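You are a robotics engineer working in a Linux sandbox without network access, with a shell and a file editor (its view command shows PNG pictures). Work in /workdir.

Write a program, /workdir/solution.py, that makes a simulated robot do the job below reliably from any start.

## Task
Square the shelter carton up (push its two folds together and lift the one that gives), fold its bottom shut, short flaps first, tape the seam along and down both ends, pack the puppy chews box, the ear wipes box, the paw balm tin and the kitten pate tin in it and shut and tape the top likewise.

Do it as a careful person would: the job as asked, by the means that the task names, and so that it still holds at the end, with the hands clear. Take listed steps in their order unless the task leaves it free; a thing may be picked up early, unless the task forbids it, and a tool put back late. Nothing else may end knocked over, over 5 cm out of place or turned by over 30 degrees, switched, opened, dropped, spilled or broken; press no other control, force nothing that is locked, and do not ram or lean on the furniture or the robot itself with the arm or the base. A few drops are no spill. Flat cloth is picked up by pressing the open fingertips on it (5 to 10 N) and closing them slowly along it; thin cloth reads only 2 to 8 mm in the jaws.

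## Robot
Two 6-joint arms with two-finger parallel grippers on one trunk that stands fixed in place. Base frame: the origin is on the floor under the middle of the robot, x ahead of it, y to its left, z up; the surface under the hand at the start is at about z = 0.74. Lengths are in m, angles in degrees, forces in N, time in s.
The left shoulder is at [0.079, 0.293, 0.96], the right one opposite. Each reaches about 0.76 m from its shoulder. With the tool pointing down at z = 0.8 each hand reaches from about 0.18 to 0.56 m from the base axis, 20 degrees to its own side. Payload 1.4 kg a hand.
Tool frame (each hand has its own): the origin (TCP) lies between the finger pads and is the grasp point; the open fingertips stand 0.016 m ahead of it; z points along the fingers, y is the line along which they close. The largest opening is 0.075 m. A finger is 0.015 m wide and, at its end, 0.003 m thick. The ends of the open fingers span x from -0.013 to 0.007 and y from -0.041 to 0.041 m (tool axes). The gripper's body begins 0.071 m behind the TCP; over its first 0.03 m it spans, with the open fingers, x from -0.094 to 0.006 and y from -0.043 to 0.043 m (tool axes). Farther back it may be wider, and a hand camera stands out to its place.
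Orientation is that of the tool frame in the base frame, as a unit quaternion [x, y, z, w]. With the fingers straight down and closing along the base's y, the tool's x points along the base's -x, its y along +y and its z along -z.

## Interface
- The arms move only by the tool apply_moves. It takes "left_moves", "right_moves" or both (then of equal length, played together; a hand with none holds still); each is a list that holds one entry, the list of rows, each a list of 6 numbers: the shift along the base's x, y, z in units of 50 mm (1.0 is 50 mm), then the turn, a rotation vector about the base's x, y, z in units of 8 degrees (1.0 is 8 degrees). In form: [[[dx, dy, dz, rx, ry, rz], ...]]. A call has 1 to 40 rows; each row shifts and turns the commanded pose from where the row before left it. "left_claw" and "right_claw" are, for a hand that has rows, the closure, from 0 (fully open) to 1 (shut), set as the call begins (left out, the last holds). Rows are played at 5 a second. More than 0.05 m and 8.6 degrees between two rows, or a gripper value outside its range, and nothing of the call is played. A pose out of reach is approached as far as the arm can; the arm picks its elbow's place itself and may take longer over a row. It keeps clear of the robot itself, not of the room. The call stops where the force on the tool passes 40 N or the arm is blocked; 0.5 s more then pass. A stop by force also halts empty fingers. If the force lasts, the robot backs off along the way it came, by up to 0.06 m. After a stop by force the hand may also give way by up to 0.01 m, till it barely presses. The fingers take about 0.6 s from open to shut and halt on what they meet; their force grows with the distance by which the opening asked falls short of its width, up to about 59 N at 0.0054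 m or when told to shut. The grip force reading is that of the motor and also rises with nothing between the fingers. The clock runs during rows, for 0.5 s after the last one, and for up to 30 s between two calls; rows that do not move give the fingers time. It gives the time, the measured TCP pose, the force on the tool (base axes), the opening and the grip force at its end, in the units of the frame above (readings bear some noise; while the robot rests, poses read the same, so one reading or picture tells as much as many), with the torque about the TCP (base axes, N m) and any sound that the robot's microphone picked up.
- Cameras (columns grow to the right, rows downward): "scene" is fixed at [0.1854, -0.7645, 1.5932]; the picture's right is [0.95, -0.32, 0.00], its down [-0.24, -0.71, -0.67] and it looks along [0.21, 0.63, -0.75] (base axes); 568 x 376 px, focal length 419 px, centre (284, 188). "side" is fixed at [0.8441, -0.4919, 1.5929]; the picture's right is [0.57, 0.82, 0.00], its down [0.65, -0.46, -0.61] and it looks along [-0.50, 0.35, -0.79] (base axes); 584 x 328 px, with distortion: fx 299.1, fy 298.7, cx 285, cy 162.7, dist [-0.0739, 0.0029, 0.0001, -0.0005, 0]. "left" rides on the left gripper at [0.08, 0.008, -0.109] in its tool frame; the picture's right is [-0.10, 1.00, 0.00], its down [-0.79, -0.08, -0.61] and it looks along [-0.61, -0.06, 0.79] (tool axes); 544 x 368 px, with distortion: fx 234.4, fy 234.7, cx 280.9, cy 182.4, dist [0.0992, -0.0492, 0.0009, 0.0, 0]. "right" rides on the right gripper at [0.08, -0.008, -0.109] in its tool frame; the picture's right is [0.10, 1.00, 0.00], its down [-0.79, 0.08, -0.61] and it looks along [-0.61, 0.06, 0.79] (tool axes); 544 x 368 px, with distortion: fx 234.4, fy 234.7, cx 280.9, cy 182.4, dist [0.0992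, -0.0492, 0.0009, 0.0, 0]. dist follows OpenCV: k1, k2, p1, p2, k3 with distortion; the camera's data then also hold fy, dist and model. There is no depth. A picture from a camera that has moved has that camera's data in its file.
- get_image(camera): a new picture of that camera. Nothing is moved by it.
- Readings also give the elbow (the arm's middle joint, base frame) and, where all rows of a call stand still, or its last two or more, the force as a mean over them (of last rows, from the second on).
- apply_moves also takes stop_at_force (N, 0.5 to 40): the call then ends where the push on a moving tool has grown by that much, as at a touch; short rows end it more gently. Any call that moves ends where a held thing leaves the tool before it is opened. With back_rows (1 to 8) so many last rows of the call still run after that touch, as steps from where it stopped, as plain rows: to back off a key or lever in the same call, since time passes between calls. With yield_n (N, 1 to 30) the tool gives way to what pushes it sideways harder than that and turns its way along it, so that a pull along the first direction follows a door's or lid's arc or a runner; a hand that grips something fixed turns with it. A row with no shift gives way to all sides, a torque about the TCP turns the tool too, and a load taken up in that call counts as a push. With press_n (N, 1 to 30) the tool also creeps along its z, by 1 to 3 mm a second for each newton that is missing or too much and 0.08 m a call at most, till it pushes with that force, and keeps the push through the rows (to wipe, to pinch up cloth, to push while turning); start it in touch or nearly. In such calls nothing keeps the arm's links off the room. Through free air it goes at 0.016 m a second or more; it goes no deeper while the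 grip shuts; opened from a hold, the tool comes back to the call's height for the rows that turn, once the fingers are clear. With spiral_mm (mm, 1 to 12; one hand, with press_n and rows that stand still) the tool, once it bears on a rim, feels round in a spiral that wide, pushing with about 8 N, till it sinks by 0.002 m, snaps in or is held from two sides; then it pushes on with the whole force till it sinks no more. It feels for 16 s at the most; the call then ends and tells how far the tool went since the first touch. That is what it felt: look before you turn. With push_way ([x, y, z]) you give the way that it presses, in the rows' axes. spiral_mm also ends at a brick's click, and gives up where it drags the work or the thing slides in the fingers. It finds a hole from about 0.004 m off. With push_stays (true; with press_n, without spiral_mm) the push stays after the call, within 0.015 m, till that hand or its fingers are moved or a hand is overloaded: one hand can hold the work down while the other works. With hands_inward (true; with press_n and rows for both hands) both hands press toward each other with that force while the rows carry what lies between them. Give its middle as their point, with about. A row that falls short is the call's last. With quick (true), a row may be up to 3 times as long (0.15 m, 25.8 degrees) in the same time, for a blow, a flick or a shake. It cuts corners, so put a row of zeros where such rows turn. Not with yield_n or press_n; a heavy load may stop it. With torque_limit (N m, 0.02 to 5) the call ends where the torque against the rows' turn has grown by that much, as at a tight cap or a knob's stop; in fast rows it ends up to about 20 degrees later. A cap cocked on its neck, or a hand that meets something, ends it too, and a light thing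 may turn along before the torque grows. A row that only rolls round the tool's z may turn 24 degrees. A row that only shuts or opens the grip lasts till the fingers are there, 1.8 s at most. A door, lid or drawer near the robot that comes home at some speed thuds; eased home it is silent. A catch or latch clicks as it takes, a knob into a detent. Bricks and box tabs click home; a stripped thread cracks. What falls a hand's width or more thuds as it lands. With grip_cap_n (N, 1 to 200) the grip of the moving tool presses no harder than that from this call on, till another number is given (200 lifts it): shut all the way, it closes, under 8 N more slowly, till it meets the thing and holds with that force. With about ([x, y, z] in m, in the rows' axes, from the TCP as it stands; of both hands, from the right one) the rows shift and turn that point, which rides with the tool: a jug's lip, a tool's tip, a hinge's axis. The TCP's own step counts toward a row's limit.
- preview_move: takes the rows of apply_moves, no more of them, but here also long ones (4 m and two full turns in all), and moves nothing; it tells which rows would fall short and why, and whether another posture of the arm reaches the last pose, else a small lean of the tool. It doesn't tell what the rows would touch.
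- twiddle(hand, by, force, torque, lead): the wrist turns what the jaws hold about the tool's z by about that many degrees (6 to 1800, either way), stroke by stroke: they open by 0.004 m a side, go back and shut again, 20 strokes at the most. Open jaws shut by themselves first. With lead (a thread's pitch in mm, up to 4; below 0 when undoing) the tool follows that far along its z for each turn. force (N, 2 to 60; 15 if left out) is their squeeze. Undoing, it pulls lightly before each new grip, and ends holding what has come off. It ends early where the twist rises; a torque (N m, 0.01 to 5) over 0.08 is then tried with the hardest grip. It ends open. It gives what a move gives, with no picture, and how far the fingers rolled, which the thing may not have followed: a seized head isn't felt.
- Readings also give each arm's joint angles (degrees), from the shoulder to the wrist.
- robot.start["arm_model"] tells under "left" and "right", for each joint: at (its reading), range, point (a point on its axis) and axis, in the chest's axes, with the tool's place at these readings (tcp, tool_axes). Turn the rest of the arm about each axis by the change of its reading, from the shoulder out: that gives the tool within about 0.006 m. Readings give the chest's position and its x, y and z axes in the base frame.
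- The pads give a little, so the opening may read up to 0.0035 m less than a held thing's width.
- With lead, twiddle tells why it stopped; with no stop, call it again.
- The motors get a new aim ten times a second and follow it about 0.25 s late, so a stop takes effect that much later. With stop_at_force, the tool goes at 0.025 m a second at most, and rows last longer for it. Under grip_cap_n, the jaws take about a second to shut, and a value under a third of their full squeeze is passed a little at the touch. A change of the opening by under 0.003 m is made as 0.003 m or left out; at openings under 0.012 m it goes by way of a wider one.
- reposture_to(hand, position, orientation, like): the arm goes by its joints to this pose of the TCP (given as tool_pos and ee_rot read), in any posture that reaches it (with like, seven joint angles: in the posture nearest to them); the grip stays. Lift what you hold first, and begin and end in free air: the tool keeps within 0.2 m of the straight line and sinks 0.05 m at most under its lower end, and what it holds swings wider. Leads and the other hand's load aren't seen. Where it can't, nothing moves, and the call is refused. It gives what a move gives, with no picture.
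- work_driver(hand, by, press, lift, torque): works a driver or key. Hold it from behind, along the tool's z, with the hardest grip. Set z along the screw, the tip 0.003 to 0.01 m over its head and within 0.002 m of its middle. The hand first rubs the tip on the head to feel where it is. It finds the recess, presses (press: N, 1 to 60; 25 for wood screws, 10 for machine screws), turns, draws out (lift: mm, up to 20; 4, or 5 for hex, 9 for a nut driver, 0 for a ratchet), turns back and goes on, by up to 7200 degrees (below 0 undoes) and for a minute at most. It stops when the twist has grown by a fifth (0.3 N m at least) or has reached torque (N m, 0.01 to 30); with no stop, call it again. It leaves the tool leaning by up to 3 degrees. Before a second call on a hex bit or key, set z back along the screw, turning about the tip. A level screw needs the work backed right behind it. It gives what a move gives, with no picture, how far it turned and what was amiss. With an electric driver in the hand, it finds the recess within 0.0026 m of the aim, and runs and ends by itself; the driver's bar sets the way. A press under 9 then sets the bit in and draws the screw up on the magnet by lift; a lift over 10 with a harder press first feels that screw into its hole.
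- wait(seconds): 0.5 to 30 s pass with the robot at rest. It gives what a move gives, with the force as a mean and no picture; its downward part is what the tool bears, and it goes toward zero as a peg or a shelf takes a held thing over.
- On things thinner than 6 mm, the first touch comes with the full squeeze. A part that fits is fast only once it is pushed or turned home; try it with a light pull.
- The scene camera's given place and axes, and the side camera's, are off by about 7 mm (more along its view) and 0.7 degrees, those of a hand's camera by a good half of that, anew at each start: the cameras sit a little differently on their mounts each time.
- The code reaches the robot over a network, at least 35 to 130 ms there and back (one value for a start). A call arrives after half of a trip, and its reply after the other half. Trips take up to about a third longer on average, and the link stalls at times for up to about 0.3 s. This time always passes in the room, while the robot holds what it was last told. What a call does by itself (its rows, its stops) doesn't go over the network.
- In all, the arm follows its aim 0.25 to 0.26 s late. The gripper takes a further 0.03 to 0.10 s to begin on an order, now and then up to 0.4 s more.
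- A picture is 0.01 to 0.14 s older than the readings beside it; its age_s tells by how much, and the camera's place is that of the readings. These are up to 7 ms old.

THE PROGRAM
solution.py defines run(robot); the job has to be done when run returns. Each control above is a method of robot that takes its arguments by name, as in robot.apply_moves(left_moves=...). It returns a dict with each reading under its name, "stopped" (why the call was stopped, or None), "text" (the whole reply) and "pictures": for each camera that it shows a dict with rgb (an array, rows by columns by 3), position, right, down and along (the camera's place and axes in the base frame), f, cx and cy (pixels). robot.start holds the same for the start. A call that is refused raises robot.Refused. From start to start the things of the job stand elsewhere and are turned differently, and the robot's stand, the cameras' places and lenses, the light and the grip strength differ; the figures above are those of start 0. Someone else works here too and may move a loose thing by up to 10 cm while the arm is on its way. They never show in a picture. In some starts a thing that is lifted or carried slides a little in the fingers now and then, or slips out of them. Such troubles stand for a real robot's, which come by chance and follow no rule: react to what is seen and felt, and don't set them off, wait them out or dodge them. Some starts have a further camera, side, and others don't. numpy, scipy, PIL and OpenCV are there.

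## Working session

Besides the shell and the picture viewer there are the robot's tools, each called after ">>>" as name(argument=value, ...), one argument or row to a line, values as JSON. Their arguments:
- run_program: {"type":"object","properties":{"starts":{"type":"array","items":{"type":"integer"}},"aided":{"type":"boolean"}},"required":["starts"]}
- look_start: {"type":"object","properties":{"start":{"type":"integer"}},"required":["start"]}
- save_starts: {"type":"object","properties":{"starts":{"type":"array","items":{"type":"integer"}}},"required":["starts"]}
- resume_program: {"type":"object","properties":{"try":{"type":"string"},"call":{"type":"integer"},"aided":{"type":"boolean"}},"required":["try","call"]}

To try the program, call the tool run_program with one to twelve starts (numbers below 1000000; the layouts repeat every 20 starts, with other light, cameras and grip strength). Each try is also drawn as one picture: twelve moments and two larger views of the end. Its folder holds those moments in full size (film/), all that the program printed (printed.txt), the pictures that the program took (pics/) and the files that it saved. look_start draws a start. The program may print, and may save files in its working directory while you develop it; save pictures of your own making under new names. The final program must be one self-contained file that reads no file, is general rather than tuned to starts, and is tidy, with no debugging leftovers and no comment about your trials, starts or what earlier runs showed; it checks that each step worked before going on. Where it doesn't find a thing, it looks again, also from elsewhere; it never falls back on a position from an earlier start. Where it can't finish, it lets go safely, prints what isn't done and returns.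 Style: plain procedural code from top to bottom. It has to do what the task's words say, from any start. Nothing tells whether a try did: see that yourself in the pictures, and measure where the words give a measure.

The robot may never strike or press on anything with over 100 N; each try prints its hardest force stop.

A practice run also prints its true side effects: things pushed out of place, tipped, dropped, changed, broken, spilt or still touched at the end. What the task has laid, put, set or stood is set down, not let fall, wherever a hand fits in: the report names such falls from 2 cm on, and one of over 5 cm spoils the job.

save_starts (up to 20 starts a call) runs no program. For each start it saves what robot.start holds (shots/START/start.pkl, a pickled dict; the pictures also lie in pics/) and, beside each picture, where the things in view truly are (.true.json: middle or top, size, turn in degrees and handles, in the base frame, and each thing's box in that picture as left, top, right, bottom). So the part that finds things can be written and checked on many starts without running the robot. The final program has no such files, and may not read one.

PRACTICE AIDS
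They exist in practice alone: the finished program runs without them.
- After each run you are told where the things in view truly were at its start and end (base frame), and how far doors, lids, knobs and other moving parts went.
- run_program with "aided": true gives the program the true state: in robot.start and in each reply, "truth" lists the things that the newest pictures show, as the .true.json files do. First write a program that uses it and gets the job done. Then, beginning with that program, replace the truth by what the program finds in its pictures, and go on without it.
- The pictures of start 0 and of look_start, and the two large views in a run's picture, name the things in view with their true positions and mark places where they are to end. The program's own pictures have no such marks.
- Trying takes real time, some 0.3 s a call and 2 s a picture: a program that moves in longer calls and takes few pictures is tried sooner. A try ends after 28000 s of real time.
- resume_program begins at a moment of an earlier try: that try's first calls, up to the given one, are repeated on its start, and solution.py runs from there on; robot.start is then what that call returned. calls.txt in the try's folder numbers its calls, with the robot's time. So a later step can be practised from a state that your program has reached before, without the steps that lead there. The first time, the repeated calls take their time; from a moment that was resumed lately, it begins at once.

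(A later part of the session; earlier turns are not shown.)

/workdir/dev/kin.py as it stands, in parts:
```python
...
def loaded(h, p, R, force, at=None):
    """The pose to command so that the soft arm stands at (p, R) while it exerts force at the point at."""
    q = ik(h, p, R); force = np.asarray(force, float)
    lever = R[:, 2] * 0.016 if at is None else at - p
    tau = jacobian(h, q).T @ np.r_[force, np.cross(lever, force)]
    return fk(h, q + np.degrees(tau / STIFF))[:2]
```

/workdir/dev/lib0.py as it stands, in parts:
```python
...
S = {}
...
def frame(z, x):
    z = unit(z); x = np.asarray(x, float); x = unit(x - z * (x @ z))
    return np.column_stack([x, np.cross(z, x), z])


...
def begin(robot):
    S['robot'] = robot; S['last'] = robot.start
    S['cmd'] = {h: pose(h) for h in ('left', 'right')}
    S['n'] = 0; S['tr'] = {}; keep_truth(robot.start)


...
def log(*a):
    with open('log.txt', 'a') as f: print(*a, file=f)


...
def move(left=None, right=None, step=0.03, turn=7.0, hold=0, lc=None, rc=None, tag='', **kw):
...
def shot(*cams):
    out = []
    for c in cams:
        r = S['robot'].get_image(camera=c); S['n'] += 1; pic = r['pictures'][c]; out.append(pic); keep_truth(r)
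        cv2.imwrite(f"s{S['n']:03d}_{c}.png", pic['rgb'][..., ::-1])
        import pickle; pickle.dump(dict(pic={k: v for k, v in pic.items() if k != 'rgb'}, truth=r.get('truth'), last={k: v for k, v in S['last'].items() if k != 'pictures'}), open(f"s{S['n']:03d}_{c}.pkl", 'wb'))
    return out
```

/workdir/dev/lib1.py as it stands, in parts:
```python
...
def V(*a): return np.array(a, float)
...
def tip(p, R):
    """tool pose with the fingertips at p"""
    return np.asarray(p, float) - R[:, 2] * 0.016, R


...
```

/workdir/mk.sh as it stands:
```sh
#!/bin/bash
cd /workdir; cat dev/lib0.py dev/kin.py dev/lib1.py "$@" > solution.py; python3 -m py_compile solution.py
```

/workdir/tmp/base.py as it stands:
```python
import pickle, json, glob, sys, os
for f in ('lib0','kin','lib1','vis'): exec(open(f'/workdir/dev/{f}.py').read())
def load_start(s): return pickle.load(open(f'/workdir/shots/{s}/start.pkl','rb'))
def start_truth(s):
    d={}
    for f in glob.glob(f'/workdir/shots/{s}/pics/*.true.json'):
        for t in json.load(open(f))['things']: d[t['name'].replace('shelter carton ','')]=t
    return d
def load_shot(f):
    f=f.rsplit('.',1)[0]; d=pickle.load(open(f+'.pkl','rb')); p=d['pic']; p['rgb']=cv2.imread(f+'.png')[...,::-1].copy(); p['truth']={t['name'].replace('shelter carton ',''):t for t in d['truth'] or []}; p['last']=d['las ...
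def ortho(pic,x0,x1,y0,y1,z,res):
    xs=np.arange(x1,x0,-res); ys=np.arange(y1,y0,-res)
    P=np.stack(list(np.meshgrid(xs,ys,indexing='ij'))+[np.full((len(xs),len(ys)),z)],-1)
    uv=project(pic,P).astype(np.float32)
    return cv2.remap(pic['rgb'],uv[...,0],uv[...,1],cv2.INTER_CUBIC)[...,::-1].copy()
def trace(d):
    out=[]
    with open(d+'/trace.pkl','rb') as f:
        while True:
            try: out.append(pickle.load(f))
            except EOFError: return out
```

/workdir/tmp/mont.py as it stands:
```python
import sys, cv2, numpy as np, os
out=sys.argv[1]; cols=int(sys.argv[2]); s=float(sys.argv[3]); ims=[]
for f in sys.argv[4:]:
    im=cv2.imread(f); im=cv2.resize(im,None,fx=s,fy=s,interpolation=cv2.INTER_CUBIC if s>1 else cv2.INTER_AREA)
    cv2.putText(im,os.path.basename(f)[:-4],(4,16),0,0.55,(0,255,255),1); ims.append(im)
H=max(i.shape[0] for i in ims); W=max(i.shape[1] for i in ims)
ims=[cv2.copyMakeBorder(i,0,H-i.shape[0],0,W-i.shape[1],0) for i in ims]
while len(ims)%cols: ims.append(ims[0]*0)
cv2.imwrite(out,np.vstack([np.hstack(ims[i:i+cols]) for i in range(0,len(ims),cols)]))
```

```bash
cd /workdir; d=runs/009_start13; cat $d/log.txt; python3 tmp/mont.py tmp/a.png 3 1 $d/s0*.png
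```

```text
[1] t=4.1 above  | l 396,-6,837 e=0,1,1 a=0,0,0 F=-2,1,1 w=0.0 m=38 | r 423,-419,837 e=-1,-1,1 a=0,0,0 F=-1,1,-1 w=45.1 m=30
    bw=178 lw=2 rw=2 | carton 405,-136,742 y-86 0 | pe gun 456,-536,769 y9 0
[2] t=5.9 down  | l 397,-9,760 e=1,1,2 a=0,0,0 F=1,0,0 w=0.0 m=51 | r 424,-415,762 e=0,2,4 a=0,0,0 F=-2,2,4 w=44.8 m=43
    bw=178 lw=2 rw=2 | carton 405,-136,742 y-86 0 | pe gun 456,-535,771 y9 4
[6] t=8.2 in 2 0  | l 398,-20,758 e=-1,4,1 a=1,1,0 F=-1,3,1 w=0.0 m=49 | r 423,-402,760 e=2,-4,0 a=-1,0,0 F=-1,-2,3 w=44.8 m=45
    bw=178 lw=2 | carton 404,-135,742 y-86 0 | pe gun 456,-535,770 y8 2
[7] t=9.5 in 5 0  | l 399,-21,758 e=-4,13,-2 a=3,1,0 F=1,4,2 w=0.0 m=50 | r 424,-401,761 e=6,-11,-2 a=-3,-1,0 F=0,-3,0 w=45.1 m=44
    bw=178 lw=2 | carton 405,-135,742 y-86 0 | pe gun 456,-536,769 y8 0
[8] t=10.8 in 5 0.008  | l 399,-21,758 e=-4,13,-2 a=3,1,0 F=0,4,1 w=0.0 m=50 | r 424,-401,766 e=6,-11,-4 a=-3,-1,0 F=-1,-2,0 w=45.1 m=43
    bw=178 lw=2 | carton 406,-135,742 y-85 0 | pe gun 456,-536,769 y8 0
[9] t=12.5 in 10 0.008  | l 409,-48,766 e=1,3,0 a=0,0,0 F=-1,0,0 w=0.0 m=53 | r 413,-377,776 e=0,-1,1 a=0,0,0 F=0,1,1 w=45.1 m=39
    bw=178 lw=2 | carton 402,-163,742 y-92 0 | pe gun 456,-536,769 y8 0
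[10] t=14.4 in 14 0.008  | l 413,-63,773 e=1,2,1 a=0,0,0 F=1,0,-1 w=0.0 m=52 | r 409,-366,781 e=1,-1,0 a=0,0,0 F=-1,0,1 w=45.1 m=37
    bw=178 lw=2 | carton 402,-163,742 y-92 0 | pe gun 456,-536,769 y8 0
[11] t=15.9 in 18 0.008  | l 417,-75,780 e=1,2,1 a=0,0,0 F=0,-1,0 w=0.0 m=52 | r 405,-355,786 e=1,-1,0 a=0,0,0 F=-1,1,0 w=45.1 m=35
    bw=178 lw=2 | carton 402,-163,742 y-92 0 | pe gun 456,-536,769 y8 0
[12] t=17.4 in 22 0.008  | l 420,-87,789 e=1,2,2 a=0,0,0 F=0,1,0 w=0.0 m=52 | r 402,-346,793 e=0,-2,0 a=0,0,0 F=-1,0,0 w=45.1 m=33
    bw=178 lw=2 | carton 402,-163,742 y-92 0 | pe gun 456,-536,769 y8 0
[13] t=18.6 in 25 0.008  | l 421,-95,793 e=0,3,0 a=0,0,0 F=0,0,-1 w=0.0 m=52 | r 399,-338,797 e=1,-1,-1 a=-1,0,0 F=2,0,-1 w=45.1 m=31
    bw=178 lw=2 | carton 402,-163,742 y-92 0 | pe gun 456,-536,769 y8 0
[14] t=20.0 in 28 0.008  | l 423,-103,799 e=1,3,-1 a=0,0,0 F=-1,2,-2 w=0.0 m=52 | r 397,-330,802 e=1,-1,-1 a=0,0,0 F=0,0,0 w=45.1 m=30
    bw=178 lw=2 | carton 402,-163,742 y-92 0 | pe gun 456,-536,769 y8 0
```

View /workdir/tmp/a.png

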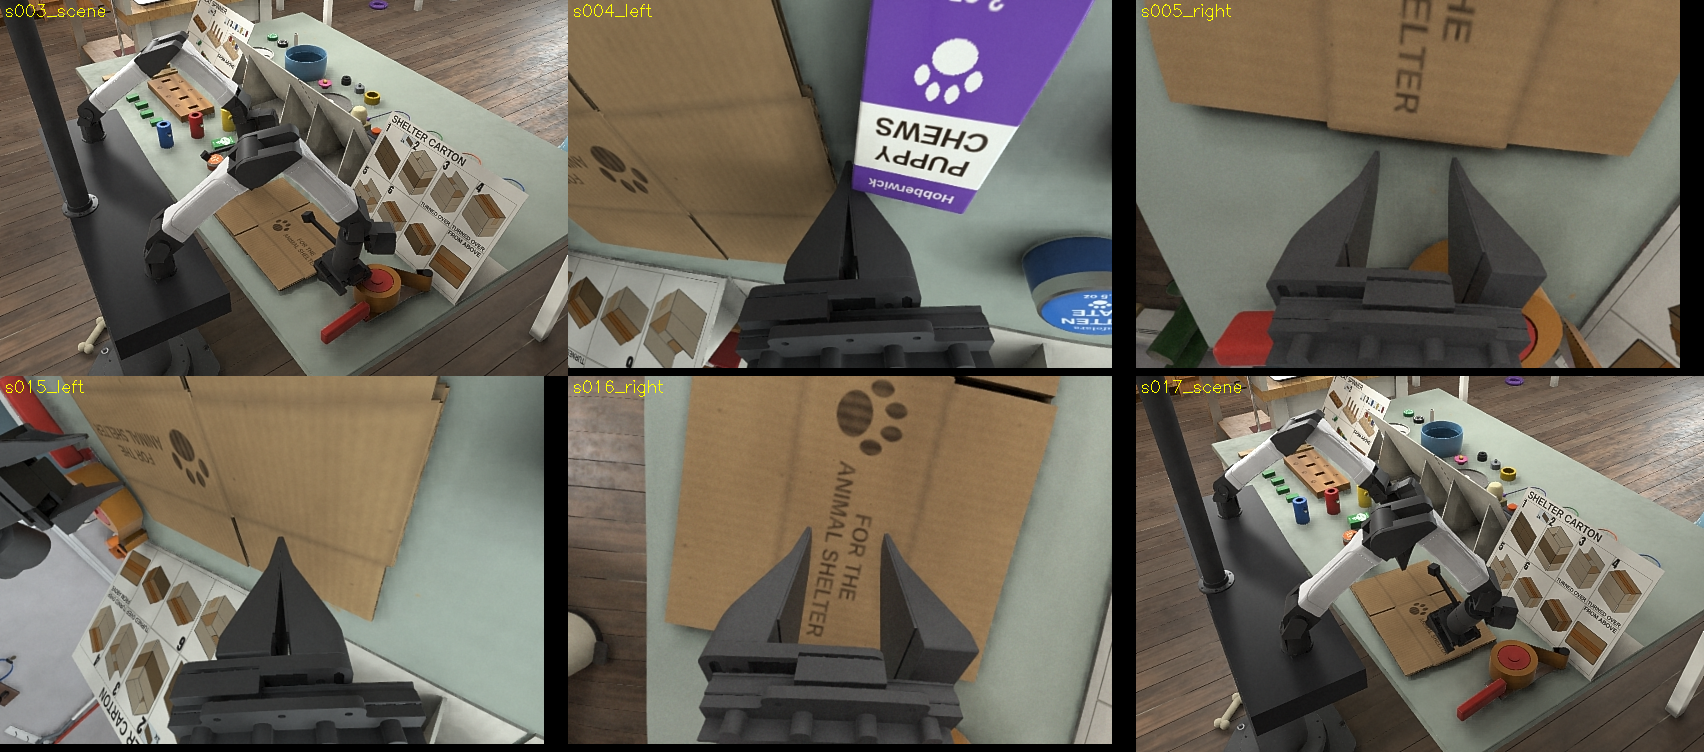

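```bash
cd /workdir; cat > dev/e4.py <<'E'

def carton():
    t = S['tr']['shelter carton']; C = V(*t['centre'][:2], 0.74); a = np.radians(t['yaw'])
    u = V(np.cos(a), np.sin(a), 0); return C, u, np.cross(Z, u)


def run(robot):
    begin(robot)
    C, u, v = carton()
    T = lambda side, fwd, x: frame(-Z + u * np.tan(np.radians(side)) + v * np.tan(np.radians(fwd)), x)
    for tl, tr in [(14, 30), (27, 30), (14, 42)]:
        shot('scene')
        C, u, v = carton()
        L = C - 0.11 * u; H = C + 0.11 * u; F = C + 0.26 * u
        Rl = T(tl, 10, -v); Rr = T(-tr, 10, -v)
        move(left=[tip(L - 0.012 * u + 0.06 * Z, Rl)], right=[tip(F + 0.015 * u + 0.06 * Z, Rr)], lc=1, rc=1, tag='above')
        move(left=[tip(L - 0.012 * u + 0.0 * Z, Rl)], right=[tip(F + 0.015 * u + 0.002 * Z, Rr)], step=0.015, tag='down')
        pl = tip(L - 0.003 * u + 0.001 * Z, Rl)
        for f, z in [(2, 0), (4, 0.01), (8, 0.012), (12, 0.012), (16, 0.012), (20, 0.012), (24, 0.012)]:
            pr = tip(F - 0.001 * u + (0.002 + z) * Z, Rr)
            move(left=[loaded('left', *pl, f * u - (2 + 0.2 * f) * Z)], right=[loaded('right', *pr, -f * u)], step=0.004, tag=f'in {f} {z}')
            if S['tr']['left wall']['now'] > 5 or S['last']['stopped']: break
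        shot('left', 'right')
        if S['tr']['left wall']['now'] > 5: return
        move(left=[pl, tip(L - 0.012 * u + 0.06 * Z, Rl)], right=[tip(F + 0.01 * u + 0.004 * Z, Rr), tip(F + 0.015 * u + 0.06 * Z, Rr)], step=0.01, tag='off')
E
./mk.sh dev/e4.py; python3 tmp/dry.py 13
```

```text
dry ok; min margin 11.0
```

>>> run_program(
  starts=[13],
  aided=true,
)

```text
start 13: the program ran to its end; ended at 56 s after 39 calls; force stops 0; side effects: none; picture: runs/010_start13/film.png
truly, at the start (base frame, m): shelter carton middle [0.405, -0.136, 0.742], turned -86.0 degrees; puppy chews box middle [0.353, 0.031, 0.757], turned -100.0 degrees; shelter carton inside top [0.361, -0.139, 0.818], turned -86.0 degrees; ear wipes box middle [0.434, 0.219, 0.753], turned -98.0 degrees; paw balm tin middle [0.369, 0.136, 0.755], turned 14.0 degrees; kitten pate tin middle [0.464, 0.13, 0.757], turned -68.0 degrees; shelter carton left bottom flap middle [0.318, -0.107, 0.748], turned to 0.0 degrees (shut 90.0, open 0.0); shelter carton front bottom flap middle [0.317, -0.142, 0.742], turned to 0.0 degrees (shut 90.0, open 0.0); shelter carton left wall middle [0.403, -0.101, 0.748], turned to 2.0 degrees (shut 90.0, open 0.0); keeper cap middle [0.291, 0.468, 0.749], turned -93.0 degrees; treat tube middle [0.278, 0.326, 0.781], turned -83.0 degrees; shelter carton back bottom flap middle [0.327, -0.292, 0.751], turned to 0.0 degrees (shut 90.0, open 0.0); shelter carton left top flap middle [0.487, -0.095, 0.748], turned to 0.0 degrees (shut 90.0, open 0.0); shelter carton front top flap middle [0.494, -0.13, 0.742], turned to 0.0 degrees (shut 90.0, open 0.0); treat tube middle [0.388, 0.329, 0.781], turned -80.0 degrees; shelter carton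 back wall middle [0.415, -0.286, 0.751], turned to 178.0 degrees (shut 90.0, open 0.0)
truly, at the end (base frame, m): shelter carton middle [0.415, -0.164, 0.742], turned -89.0 degrees; puppy chews box middle [0.347, 0.032, 0.757], turned -102.0 degrees; shelter carton inside top [0.37, -0.164, 0.818], turned -89.0 degrees; ear wipes box middle [0.434, 0.219, 0.753], turned -98.0 degrees; paw balm tin middle [0.369, 0.136, 0.755], turned 14.0 degrees; kitten pate tin middle [0.464, 0.13, 0.757], turned -68.0 degrees; shelter carton right wall middle [0.417, -0.349, 0.744], turned to 2.0 degrees (shut 90.0, open 0.0); shelter carton back wall middle [0.417, -0.314, 0.751], turned to 178.0 degrees (shut 90.0, open 0.0); shelter carton left wall middle [0.414, -0.129, 0.748], turned to 2.0 degrees (shut 90.0, open 0.0); shelter carton right top flap middle [0.502, -0.348, 0.744], turned to -0.0 degrees (shut 90.0, open 0.0); shelter carton right bottom flap middle [0.332, -0.35, 0.744], turned to -0.0 degrees (shut 90.0, open 0.0); red tape gun middle [0.465, -0.55, 0.769], turned 9.0 degrees; shelter carton left bottom flap middle [0.329, -0.13, 0.748], turned to 0.0 degrees (shut 90.0, open 0.0); shelter carton back top flap middle [0.506, -0.312, 0.751], turned to 0.0 degrees (shut 90.0, open 0.0); shelter carton back bottom flap middle [0.328, -0.315, 0.751], turned to 0.0 degrees (shut 90.0, open 0.0); shelter carton left top flap middle [0.499, -0.128, 0.748], turned to 0.0 degrees (shut 90.0, open 0.0)
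truly, parts that move: shelter carton left bottom flap turns from 90 (shut) to 0 (open) degrees: 0 at the start, 0 to 0 on the way, 0 at the end; shelter carton front bottom flap turns from 90 (shut) to 0 (open) degrees: 0 at the start, 0 to 0 on the way, 0 at the end; shelter carton left wall turns from 90 (shut) to 0 (open) degrees: 2 at the start, 2 to 2 on the way, 2 at the end; shelter carton back bottom flap turns from 90 (shut) to 0 (open) degrees: 0 at the start, 0 to 0 on the way, 0 at the end; shelter carton left top flap turns from 90 (shut) to 0 (open) degrees: 0 at the start, 0 to 0 on the way, 0 at the end; shelter carton front top flap turns from 90 (shut) to 0 (open) degrees: 0 at the start, 0 to 0 on the way, 0 at the end; shelter carton back wall turns from 90 (shut) to 0 (open) degrees: 178 at the start, 178 to 178 on the way, 178 at the end; shelter carton right wall turns from 90 (shut) to 0 (open) degrees: 2 at the start, 2 to 2 on the way, 2 at the end
```

```bash
cd /workdir; cat > tmp/lg.sh <<'E'
#!/bin/bash
# latest log, one line a call
d=${1:-$(ls -d /workdir/runs/* | tail -1)}; echo $d
python3 - "$d" <<'P'
import sys,re
t=open(sys.argv[1]+'/log.txt').read().replace('\n    ',' # ').replace('stopped in row','STOP').replace('the force on the tool changed by as much as','force').replace('pe gun','gun').replace('| carton','C').replace('| inside','I')
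t=re.sub(r' a=0,0,0| w=0.0| t=[\d.]+','',t)
last=None;out=[]
for l in t.split('\n'):
    m=re.search(r' \| gun.*',l)
    if m:
        if m.group(0)==last: l=l.replace(last,'')
        last=m.group(0)
    out.append(l)
print('\n'.join(out))
P
E
chmod +x tmp/lg.sh; tmp/lg.sh | grep -v "above\|off\|in 2\|in 12\|in 20"; d=runs/010_start13; python3 tmp/mont.py tmp/a.png 2 1.2 $d/s01[12]_*.png $d/s02[45]_*.png
```

```text
/workdir/runs/010_start13
[3] down  | l 395,-14,760 e=2,-4,5 a=-1,-1,0 F=1,-1,1 m=65 | r 422,-420,757 e=0,-1,1 F=-1,-1,4 m=36 # bw=178 lw=2 rw=2 C 405,-136,742 y-86 0
[5] in 4 0.01  | l 394,-22,757 e=-3,9,-2 a=2,1,0 F=0,3,0 m=64 | r 420,-400,766 e=3,-9,-4 a=-3,-1,1 F=1,-3,-1 m=37 # bw=178 lw=2 rw=2 C 405,-135,744 y-86 1
[6] in 8 0.012  | l 394,-23,758 e=-7,22,-6 a=5,2,0 F=-1,7,2 m=63 | r 420,-399,769 e=6,-19,-9 a=-5,-2,2 F=0,-5,0 m=36 # bw=178 lw=2 rw=2 C 405,-135,745 y-86 2
[8] in 16 0.012  | l 394,-25,758 e=-15,45,-19 a=12,3,1 F=-1,14,4 m=64 | r 419,-397,770 e=12,-37,-21 a=-11,-5,3 F=1,-15,-1 m=35 # bw=178 lw=2 rw=2 C 405,-135,745 y-87 2
[16] down  | l 402,-17,759 e=4,-6,5 a=-1,-1,0 F=0,-1,1 m=72 | r 420,-424,757 e=0,-2,2 F=0,-1,3 m=36 # bw=178 lw=2 rw=2 C 407,-140,742 y-87 0
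[18] in 4 0.01  | l 398,-22,756 e=-2,5,-2 a=1,0,0 F=-1,4,5 m=72 | r 418,-404,765 e=3,-9,-6 a=-2,-1,1 F=0,-3,-1 m=37 # bw=178 lw=2 rw=2 C 407,-139,744 y-87 1
[19] in 8 0.012  | l 398,-23,756 e=-4,14,-7 a=4,1,0 F=0,7,4 m=72 | r 417,-403,769 e=6,-19,-9 a=-5,-2,2 F=0,-5,0 m=36 # bw=178 lw=2 rw=2 C 407,-138,745 y-87 2
[21] in 16 0.012  | l 397,-24,757 e=-9,32,-19 a=9,2,1 F=0,14,6 m=72 | r 416,-400,769 e=11,-37,-22 a=-11,-5,3 F=1,-14,-1 m=36 # bw=178 lw=2 rw=2 C 406,-138,745 y-87 2
[29] down  | l 405,-17,757 e=1,-1,1 F=0,2,3 m=61 | r 419,-424,765 e=0,3,12 a=2,0,0 F=-2,1,14 m=19 # bw=178 lw=2 rw=2 C 411,-142,742 y-88 0 | gun 456,-534,772 y8 9
[31] in 4 0.01  | l 404,-26,757 e=-3,10,-1 a=3,1,0 F=-1,3,3 m=60 | r 421,-407,768 e=5,-5,-2 a=-1,-2,0 F=1,-2,4 m=23 # bw=178 lw=2 rw=2 C 412,-140,743 y-88 1 | gun 457,-523,771 y8 6
[32] in 8 0.012  | l 410,-47,763 e=0,3,0 a=1,0,0 F=0,0,0 m=61 | r 414,-395,777 e=0,-2,-2 a=-1,0,0 F=1,-1,0 m=20 # bw=178 lw=2 rw=2 C 415,-162,742 y-89 0 | gun 457,-525,769 y8 0
[34] in 16 0.012  | l 418,-75,776 e=2,1,0 F=0,1,0 m=60 | r 410,-379,791 e=-1,-2,-1 F=0,-1,0 m=16 # bw=178 lw=2 rw=2 C 415,-163,742 y-89 0
```

View /workdir/tmp/a.png

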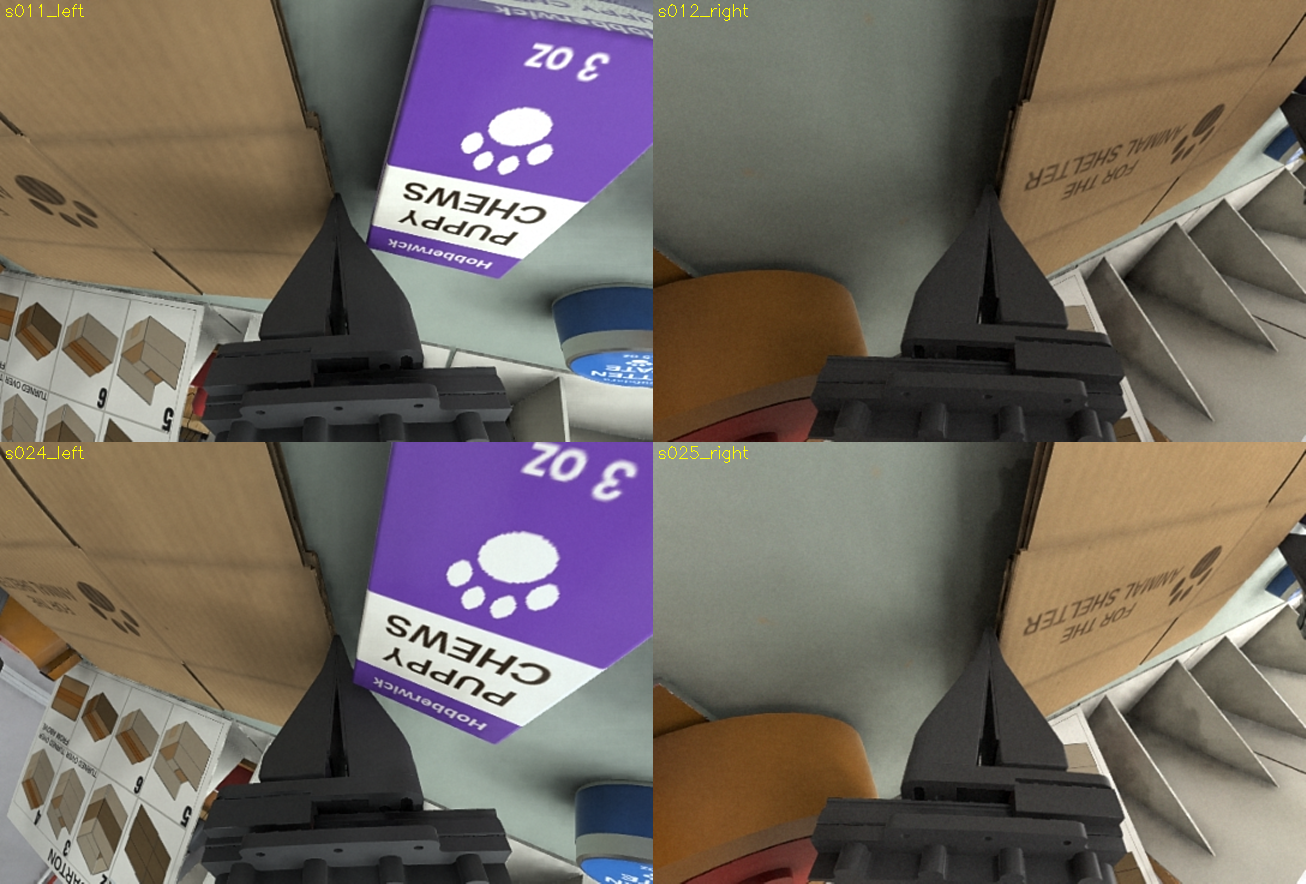

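```bash
cd /workdir
cat > tmp/t.py <<'E'
exec(open('/workdir/tmp/base.py').read())
ims=[]
for n in ('013','016','006','008'):
    p={k:(np.array(v) if isinstance(v,list) else v) for k,v in json.load(open(f'runs/003_start0/pics/{n}_right.json')).items()}
    p['rgb']=cv2.imread(f'runs/003_start0/pics/{n}_right.png')[...,::-1].copy()
    res=0.0005
    im=ortho(p,0.22,0.60,-0.6,-0.4,0.795,res)
    for x in np.arange(0.24,0.6,0.02):
        for y in np.arange(-0.58,-0.4,0.02): cv2.circle(im,(int((-0.4-y)/res),int((0.6-x)/res)),3 if abs(x-0.4)+abs(y+0.5)<1e-3 else 1,(0,255,255),-1)
    ims.append(im)
cv2.imwrite('tmp/a.png',np.hstack(ims))
E
python3 tmp/t.py
```

```text
(no output)
```

View /workdir/tmp/a.png

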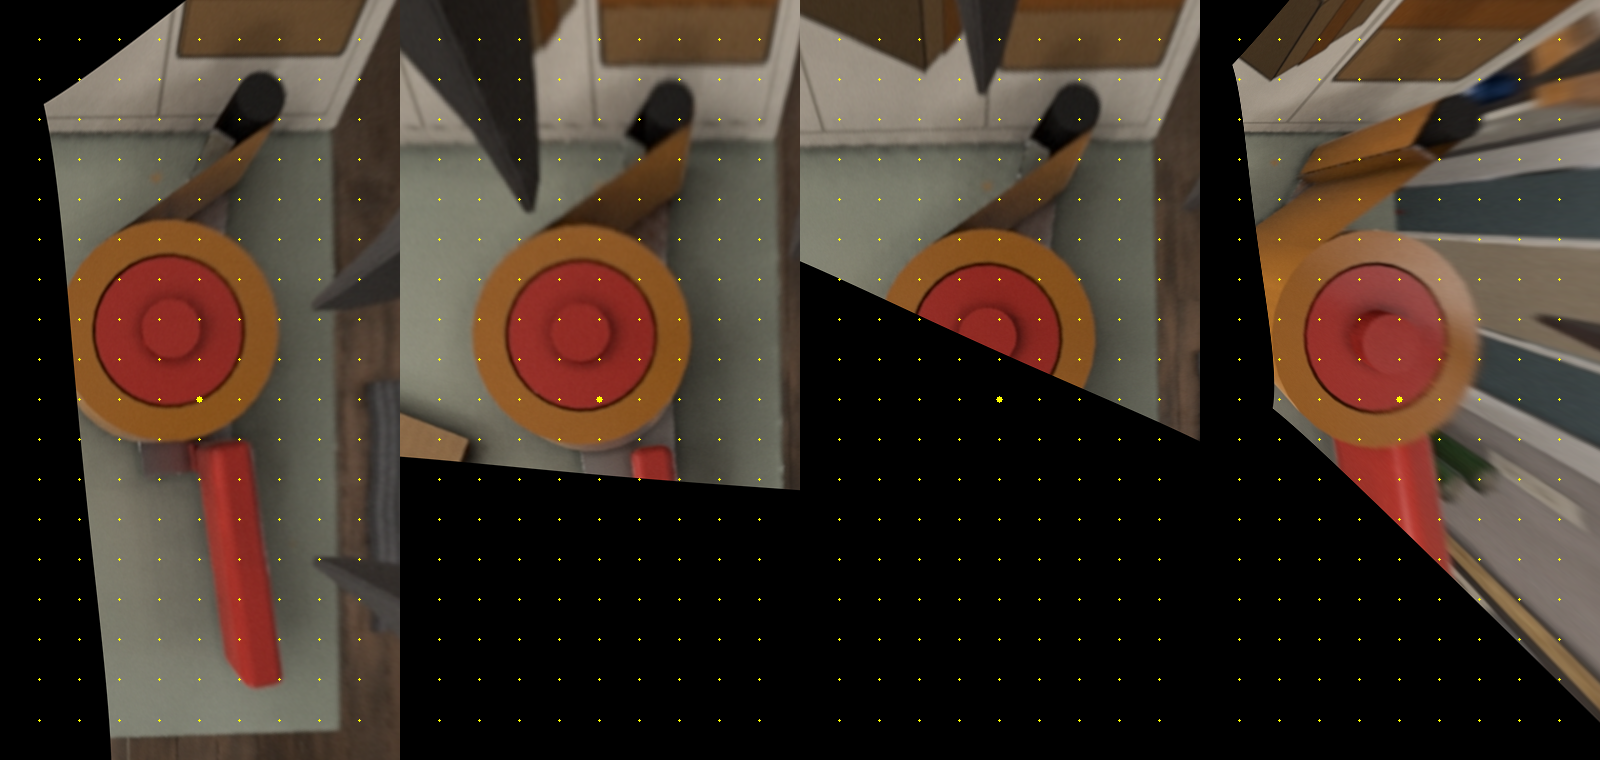

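```bash
cd /workdir && ls -la . dev tmp && cat dev/lib0.py dev/kin.py dev/lib1.py
```

```text
.:
total 56
drwxr-xr-x  9 agent agent 4096 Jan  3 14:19 .
drwxr-xr-x 22 root  root  4096 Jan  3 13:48 ..
drwxr-xr-x  2 agent agent 4096 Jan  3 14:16 __pycache__
drwxr-xr-x  2 agent agent 4096 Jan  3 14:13 dev
-rwxr-xr-x  1 agent agent  118 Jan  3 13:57 mk.sh
drwxr-xr-x  2 agent agent 4096 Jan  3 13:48 pics
drwxr-xr-x 11 agent agent 4096 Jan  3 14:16 runs
drwxr-xr-x 22 agent agent 4096 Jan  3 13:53 shots
-rw-r--r--  1 agent agent 9617 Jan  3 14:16 solution.py
drwxr-xr-x  3 agent agent 4096 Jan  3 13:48 start0
drwxr-xr-x  2 agent agent 4096 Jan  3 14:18 tmp

dev:
total 44
drwxr-xr-x 2 agent agent 4096 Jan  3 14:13 .
drwxr-xr-x 9 agent agent 4096 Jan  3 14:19 ..
-rw-r--r-- 1 agent agent  754 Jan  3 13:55 e1.py
-rw-r--r-- 1 agent agent  556 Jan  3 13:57 e2.py
-rw-r--r-- 1 agent agent 1746 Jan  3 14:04 e3.py
-rw-r--r-- 1 agent agent 1454 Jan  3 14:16 e4.py
-rw-r--r-- 1 agent agent 2550 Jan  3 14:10 kin.py
-rw-r--r-- 1 agent agent 4128 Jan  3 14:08 lib0.py
-rw-r--r-- 1 agent agent 1485 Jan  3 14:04 lib1.py
-rw-r--r-- 1 agent agent 1150 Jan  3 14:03 vis.py

tmp:
total 16932
drwxr-xr-x 2 agent agent    4096 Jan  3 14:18 .
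drwxr-xr-x 9 agent agent    4096 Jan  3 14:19 ..
-rw-r--r-- 1 agent agent  840047 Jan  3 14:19 a.png
-rw-r--r-- 1 agent agent 1173488 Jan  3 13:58 b.png
-rw-r--r-- 1 agent agent    1122 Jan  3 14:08 base.py
-rw-r--r-- 1 agent agent  898748 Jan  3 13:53 c.png
-rw-r--r-- 1 agent agent    1812 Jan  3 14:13 dry.py
-rwxr-xr-x 1 agent agent     602 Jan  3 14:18 lg.sh
-rw-r--r-- 1 agent agent     591 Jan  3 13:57 mont.py
-rw-r--r-- 1 agent agent 3760597 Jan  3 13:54 scene0.png
-rw-r--r-- 1 agent agent 3697288 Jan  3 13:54 scene1.png
-rw-r--r-- 1 agent agent 3433077 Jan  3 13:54 side0.png
-rw-r--r-- 1 agent agent 3483060 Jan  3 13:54 side1.png
-rw-r--r-- 1 agent agent     603 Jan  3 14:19 t.py
-rw-r--r-- 1 agent agent     273 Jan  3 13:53 up.py
import time
import numpy as np
import cv2
from scipy.spatial.transform import Rotation as Rot

np.set_printoptions(precision=4, suppress=True, linewidth=200)
S = {}
DOWN = np.array([[-1.0, 0, 0], [0, 1, 0], [0, 0, -1]])


def rx(a): return Rot.from_euler('x', a, degrees=True).as_matrix()
def ry(a): return Rot.from_euler('y', a, degrees=True).as_matrix()
def rz(a): return Rot.from_euler('z', a, degrees=True).as_matrix()
def unit(v): v = np.asarray(v, float); return v / np.linalg.norm(v)


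def frame(z, x):
    z = unit(z); x = np.asarray(x, float); x = unit(x - z * (x @ z))
    return np.column_stack([x, np.cross(z, x), z])


def pose(h, r=None):
    r = r or S['last']
    return np.array(r[h + '_tool_pos']), Rot.from_quat(r[h + '_ee_rot']).as_matrix()


def begin(robot):
    S['robot'] = robot; S['last'] = robot.start
    S['cmd'] = {h: pose(h) for h in ('left', 'right')}
    S['n'] = 0; S['tr'] = {}; keep_truth(robot.start)


def fm(v): return ','.join(f'{x:.0f}' if abs(x) > 0.5 else '0' for x in v)


def log(*a):
    with open('log.txt', 'a') as f: print(*a, file=f)


def brief(tag='', hands=('left', 'right')):
    r = S['last']
    out = f"[{S['n']}] t={r['clock']:.1f} {tag} {(r['stopped'] or '')[:75]}"
    for h in hands:
        p, R = pose(h); pc, Rc = S['cmd'][h]
        out += f" | {h[0]} {fm(p*1000)} e={fm((p-pc)*1000)} a={fm(np.degrees(Rot.from_matrix(R@Rc.T).as_rotvec()))} F={fm(r[h+'_contact_force'])} w={r[h+'_gripper_width']*1000:.1f} m={margin(h,p,R):.0f}"
    log(out + extra())
    import pickle
    with open('trace.pkl', 'ab') as f: pickle.dump(dict(n=S['n'], tag=tag, cmd=dict(S['cmd']), r={k: v for k, v in r.items() if k not in ('pictures', 'text')}), f)


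def path_rows(start, pts, step, turn):
    p0, R0 = start; segs = []
    for p, R in pts:
        p = p0 if p is None else np.asarray(p, float); R = R0 if R is None else R
        rv = Rot.from_matrix(R @ R0.T).as_rotvec()
        n = max(1, int(np.ceil(max(np.linalg.norm(p - p0) / step, np.degrees(np.linalg.norm(rv)) / turn) - 1e-9)))
        segs.append((p - p0, rv, n)); p0, R0 = p, R
    return segs, (p0, R0)


def move(left=None, right=None, step=0.03, turn=7.0, hold=0, lc=None, rc=None, tag='', **kw):
    want = {h: v for h, v in (('left', left), ('right', right)) if v is not None}
    segs = {}; ends = {}
    for h, pts in want.items():
        segs[h], ends[h] = path_rows(S['cmd'][h], pts, step, turn)
    rows = {h: [] for h in want}
    for i in range(max(len(s) for s in segs.values())):
        n = max(s[i][2] for s in segs.values() if i < len(s))
        for h, s in segs.items():
            row = [0.0] * 6 if i >= len(s) else list(s[i][0] / n / 0.05) + list(np.degrees(s[i][1]) / n / 8)
            rows[h] += [[float(v) for v in row]] * n
    for h in rows: rows[h] += [[0.0] * 6] * hold
    for h in rows:
        p, R = S['cmd'][h]
        for row in rows[h]:
            p = p + np.array(row[:3]) * 0.05; R = Rot.from_rotvec(np.radians(row[3:]) * 8).as_matrix() @ R
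            if margin(h, p, R) < 0.5: raise RuntimeError(f'{tag} {h} unreachable {p} {ik(h,p,R)}')
    total = len(next(iter(rows.values())))
    for k in range(0, total, 40):
        args = dict(kw)
        for h in rows: args[h + '_moves'] = [rows[h][k:k + 40]]
        if lc is not None: args['left_claw'] = lc
        if rc is not None: args['right_claw'] = rc
        S['last'] = S['robot'].apply_moves(**args); S['n'] += 1
        short = any('out of reach' in k for k in S['last'])
        if S['last']['stopped'] or short: break
    for h in want: S['cmd'][h] = pose(h) if S['last']['stopped'] or short else ends[h]
    brief(tag, list(want))
    return S['last']


def shot(*cams):
    out = []
    for c in cams:
        r = S['robot'].get_image(camera=c); S['n'] += 1; pic = r['pictures'][c]; out.append(pic); keep_truth(r)
        cv2.imwrite(f"s{S['n']:03d}_{c}.png", pic['rgb'][..., ::-1])
        import pickle; pickle.dump(dict(pic={k: v for k, v in pic.items() if k != 'rgb'}, truth=r.get('truth'), last={k: v for k, v in S['last'].items() if k != 'pictures'}), open(f"s{S['n']:03d}_{c}.pkl", 'wb'))
    return out

SIDE = {'left': 1.0, 'right': -1.0}
Q_LO = np.array([-148.0, -88, 2, -88, 2, -118])
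Q_HI = np.array([173.0, 118, 175, 88, 178, 118])
UPPER, FORE, FORE_UP, WRIST, HAND, CRANK = 0.264, 0.245, 0.06, 0.0739, 0.1664, 0.044


def fk(h, q):
    s = SIDE[h]
    R = rz(-s * q[0]); p = np.array([0.06, 0.3 * s, 0.96]) + R @ [0.02, 0, 0]
    pts = [p]
    R = R @ ry(q[1]); p = p + R @ [0, 0, UPPER]; pts.append(p)
    R = R @ ry(q[2]); p = p + R @ [-FORE_UP, 0, FORE]; pts.append(p)
    R = R @ ry(q[3]); p = p + R @ [0, 0, WRIST]; pts.append(p)
    R = R @ rx(-s * (q[4] - 90)) @ rz(-s * q[5])
    return p + R @ [CRANK, 0, HAND], R, pts


def ik(h, p, R):
    """Joint angles (degrees) of a tool pose, or None if it is beyond the arm's length."""
    s = SIDE[h]
    w = np.asarray(p) - R @ [CRANK, 0, HAND] - [0.06, 0.3 * s, 0.96]
    az = np.degrees(np.arctan2(w[1], w[0]))
    Rl = rz(-az) @ R; z = Rl[:, 2]
    pitch = np.degrees(np.arctan2(z[0], z[2]))
    if pitch < -30: pitch += 360
    Rw = ry(-pitch) @ Rl
    side = np.degrees(np.arctan2(-Rw[1, 2], Rw[2, 2]))
    Rr = rx(-side) @ Rw
    roll = np.degrees(np.arctan2(Rr[1, 0], Rr[0, 0]))
    a = np.hypot(w[0], w[1]) - 0.02 - WRIST * np.sin(np.radians(pitch))
    b = w[2] - WRIST * np.cos(np.radians(pitch))
    fore = np.hypot(FORE, FORE_UP)
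    c = (a * a + b * b - UPPER ** 2 - fore ** 2) / (2 * UPPER * fore)
    if abs(c) > 1: return None
    e = np.arccos(c)
    q2 = np.degrees(np.arctan2(a, b) - np.arctan2(fore * np.sin(e), UPPER + fore * np.cos(e)))
    q3 = np.degrees(e + np.arctan2(FORE_UP, FORE))
    return np.array([-s * az, q2, q3, pitch - q2 - q3, 90 - s * side, -s * roll])


def margin(h, p, R):
    """Degrees left to the nearest joint limit (negative if the pose cannot be taken)."""
    q = ik(h, p, R)
    if q is None: return -99.0
    return float(min((q - Q_LO).min(), (Q_HI - q).min(), q[2] - 25))


STIFF = np.array([330.0, 330, 400, 13.7, 13.5, 11])


def jacobian(h, q):
    p0, R0, _ = fk(h, q); J = np.zeros((6, 6))
    for i in range(6):
        p, R, _ = fk(h, q + np.eye(6)[i] * 0.01)
        J[:, i] = np.r_[p - p0, Rot.from_matrix(R @ R0.T).as_rotvec()] / np.radians(0.01)
    return J


def loaded(h, p, R, force, at=None):
    """The pose to command so that the soft arm stands at (p, R) while it exerts force at the point at."""
    q = ik(h, p, R); force = np.asarray(force, float)
    lever = R[:, 2] * 0.016 if at is None else at - p
    tau = jacobian(h, q).T @ np.r_[force, np.cross(lever, force)]
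    return fk(h, q + np.degrees(tau / STIFF))[:2]

def view_pose(target, yaw, tilt, dist, off=20, roll=0):
    """tool pose whose camera sees target at 'off' degrees from the tool's z"""
    R = rz(yaw) @ rx(roll) @ ry(-tilt) @ DOWN
    d = R @ [-np.sin(np.radians(off)), 0, np.cos(np.radians(off))]
    cam = np.asarray(target) - d * dist
    return cam - R @ [0.08, 0, -0.109], R


def keep_truth(r):
    for t in r.get('truth') or []: S['tr'][t['name'].replace('shelter carton ', '')] = t


def extra():
    r = S['last']; keep_truth(r); out = ''
    for k in r:
        if k not in ('stopped', 'text', 'clock', 'truth', 'pictures') and not k.startswith(('left_', 'right_', 'chest', 'left joints', 'right joints', 'stopped')): out += f'\n    !! {k}: {r[k]}'
    tr = {t['name'].replace('shelter carton ', ''): t for t in r.get('truth') or []}
    if tr:
        out += '\n    ' + ' '.join(''.join(w[0] for w in n.split()) + f"={t['now']:.0f}" for n, t in sorted(tr.items()) if 'now' in t and abs(t['now']) > 0.5)
        for n in ('shelter carton' if 'shelter carton' in tr else 'inside', 'red tape gun'):
            if n in tr: out += f" | {n[-6:]} {fm(np.array(tr[n].get('centre', tr[n].get('top')))*1000)} y{tr[n]['yaw']:.0f} {tr[n].get('tilt', '')}"
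    return out


def V(*a): return np.array(a, float)
Z = V(0, 0, 1)


def tip(p, R):
    """tool pose with the fingertips at p"""
    return np.asarray(p, float) - R[:, 2] * 0.016, R


def axis_turn(axis, deg): return Rot.from_rotvec(unit(axis) * np.radians(deg)).as_matrix()
```

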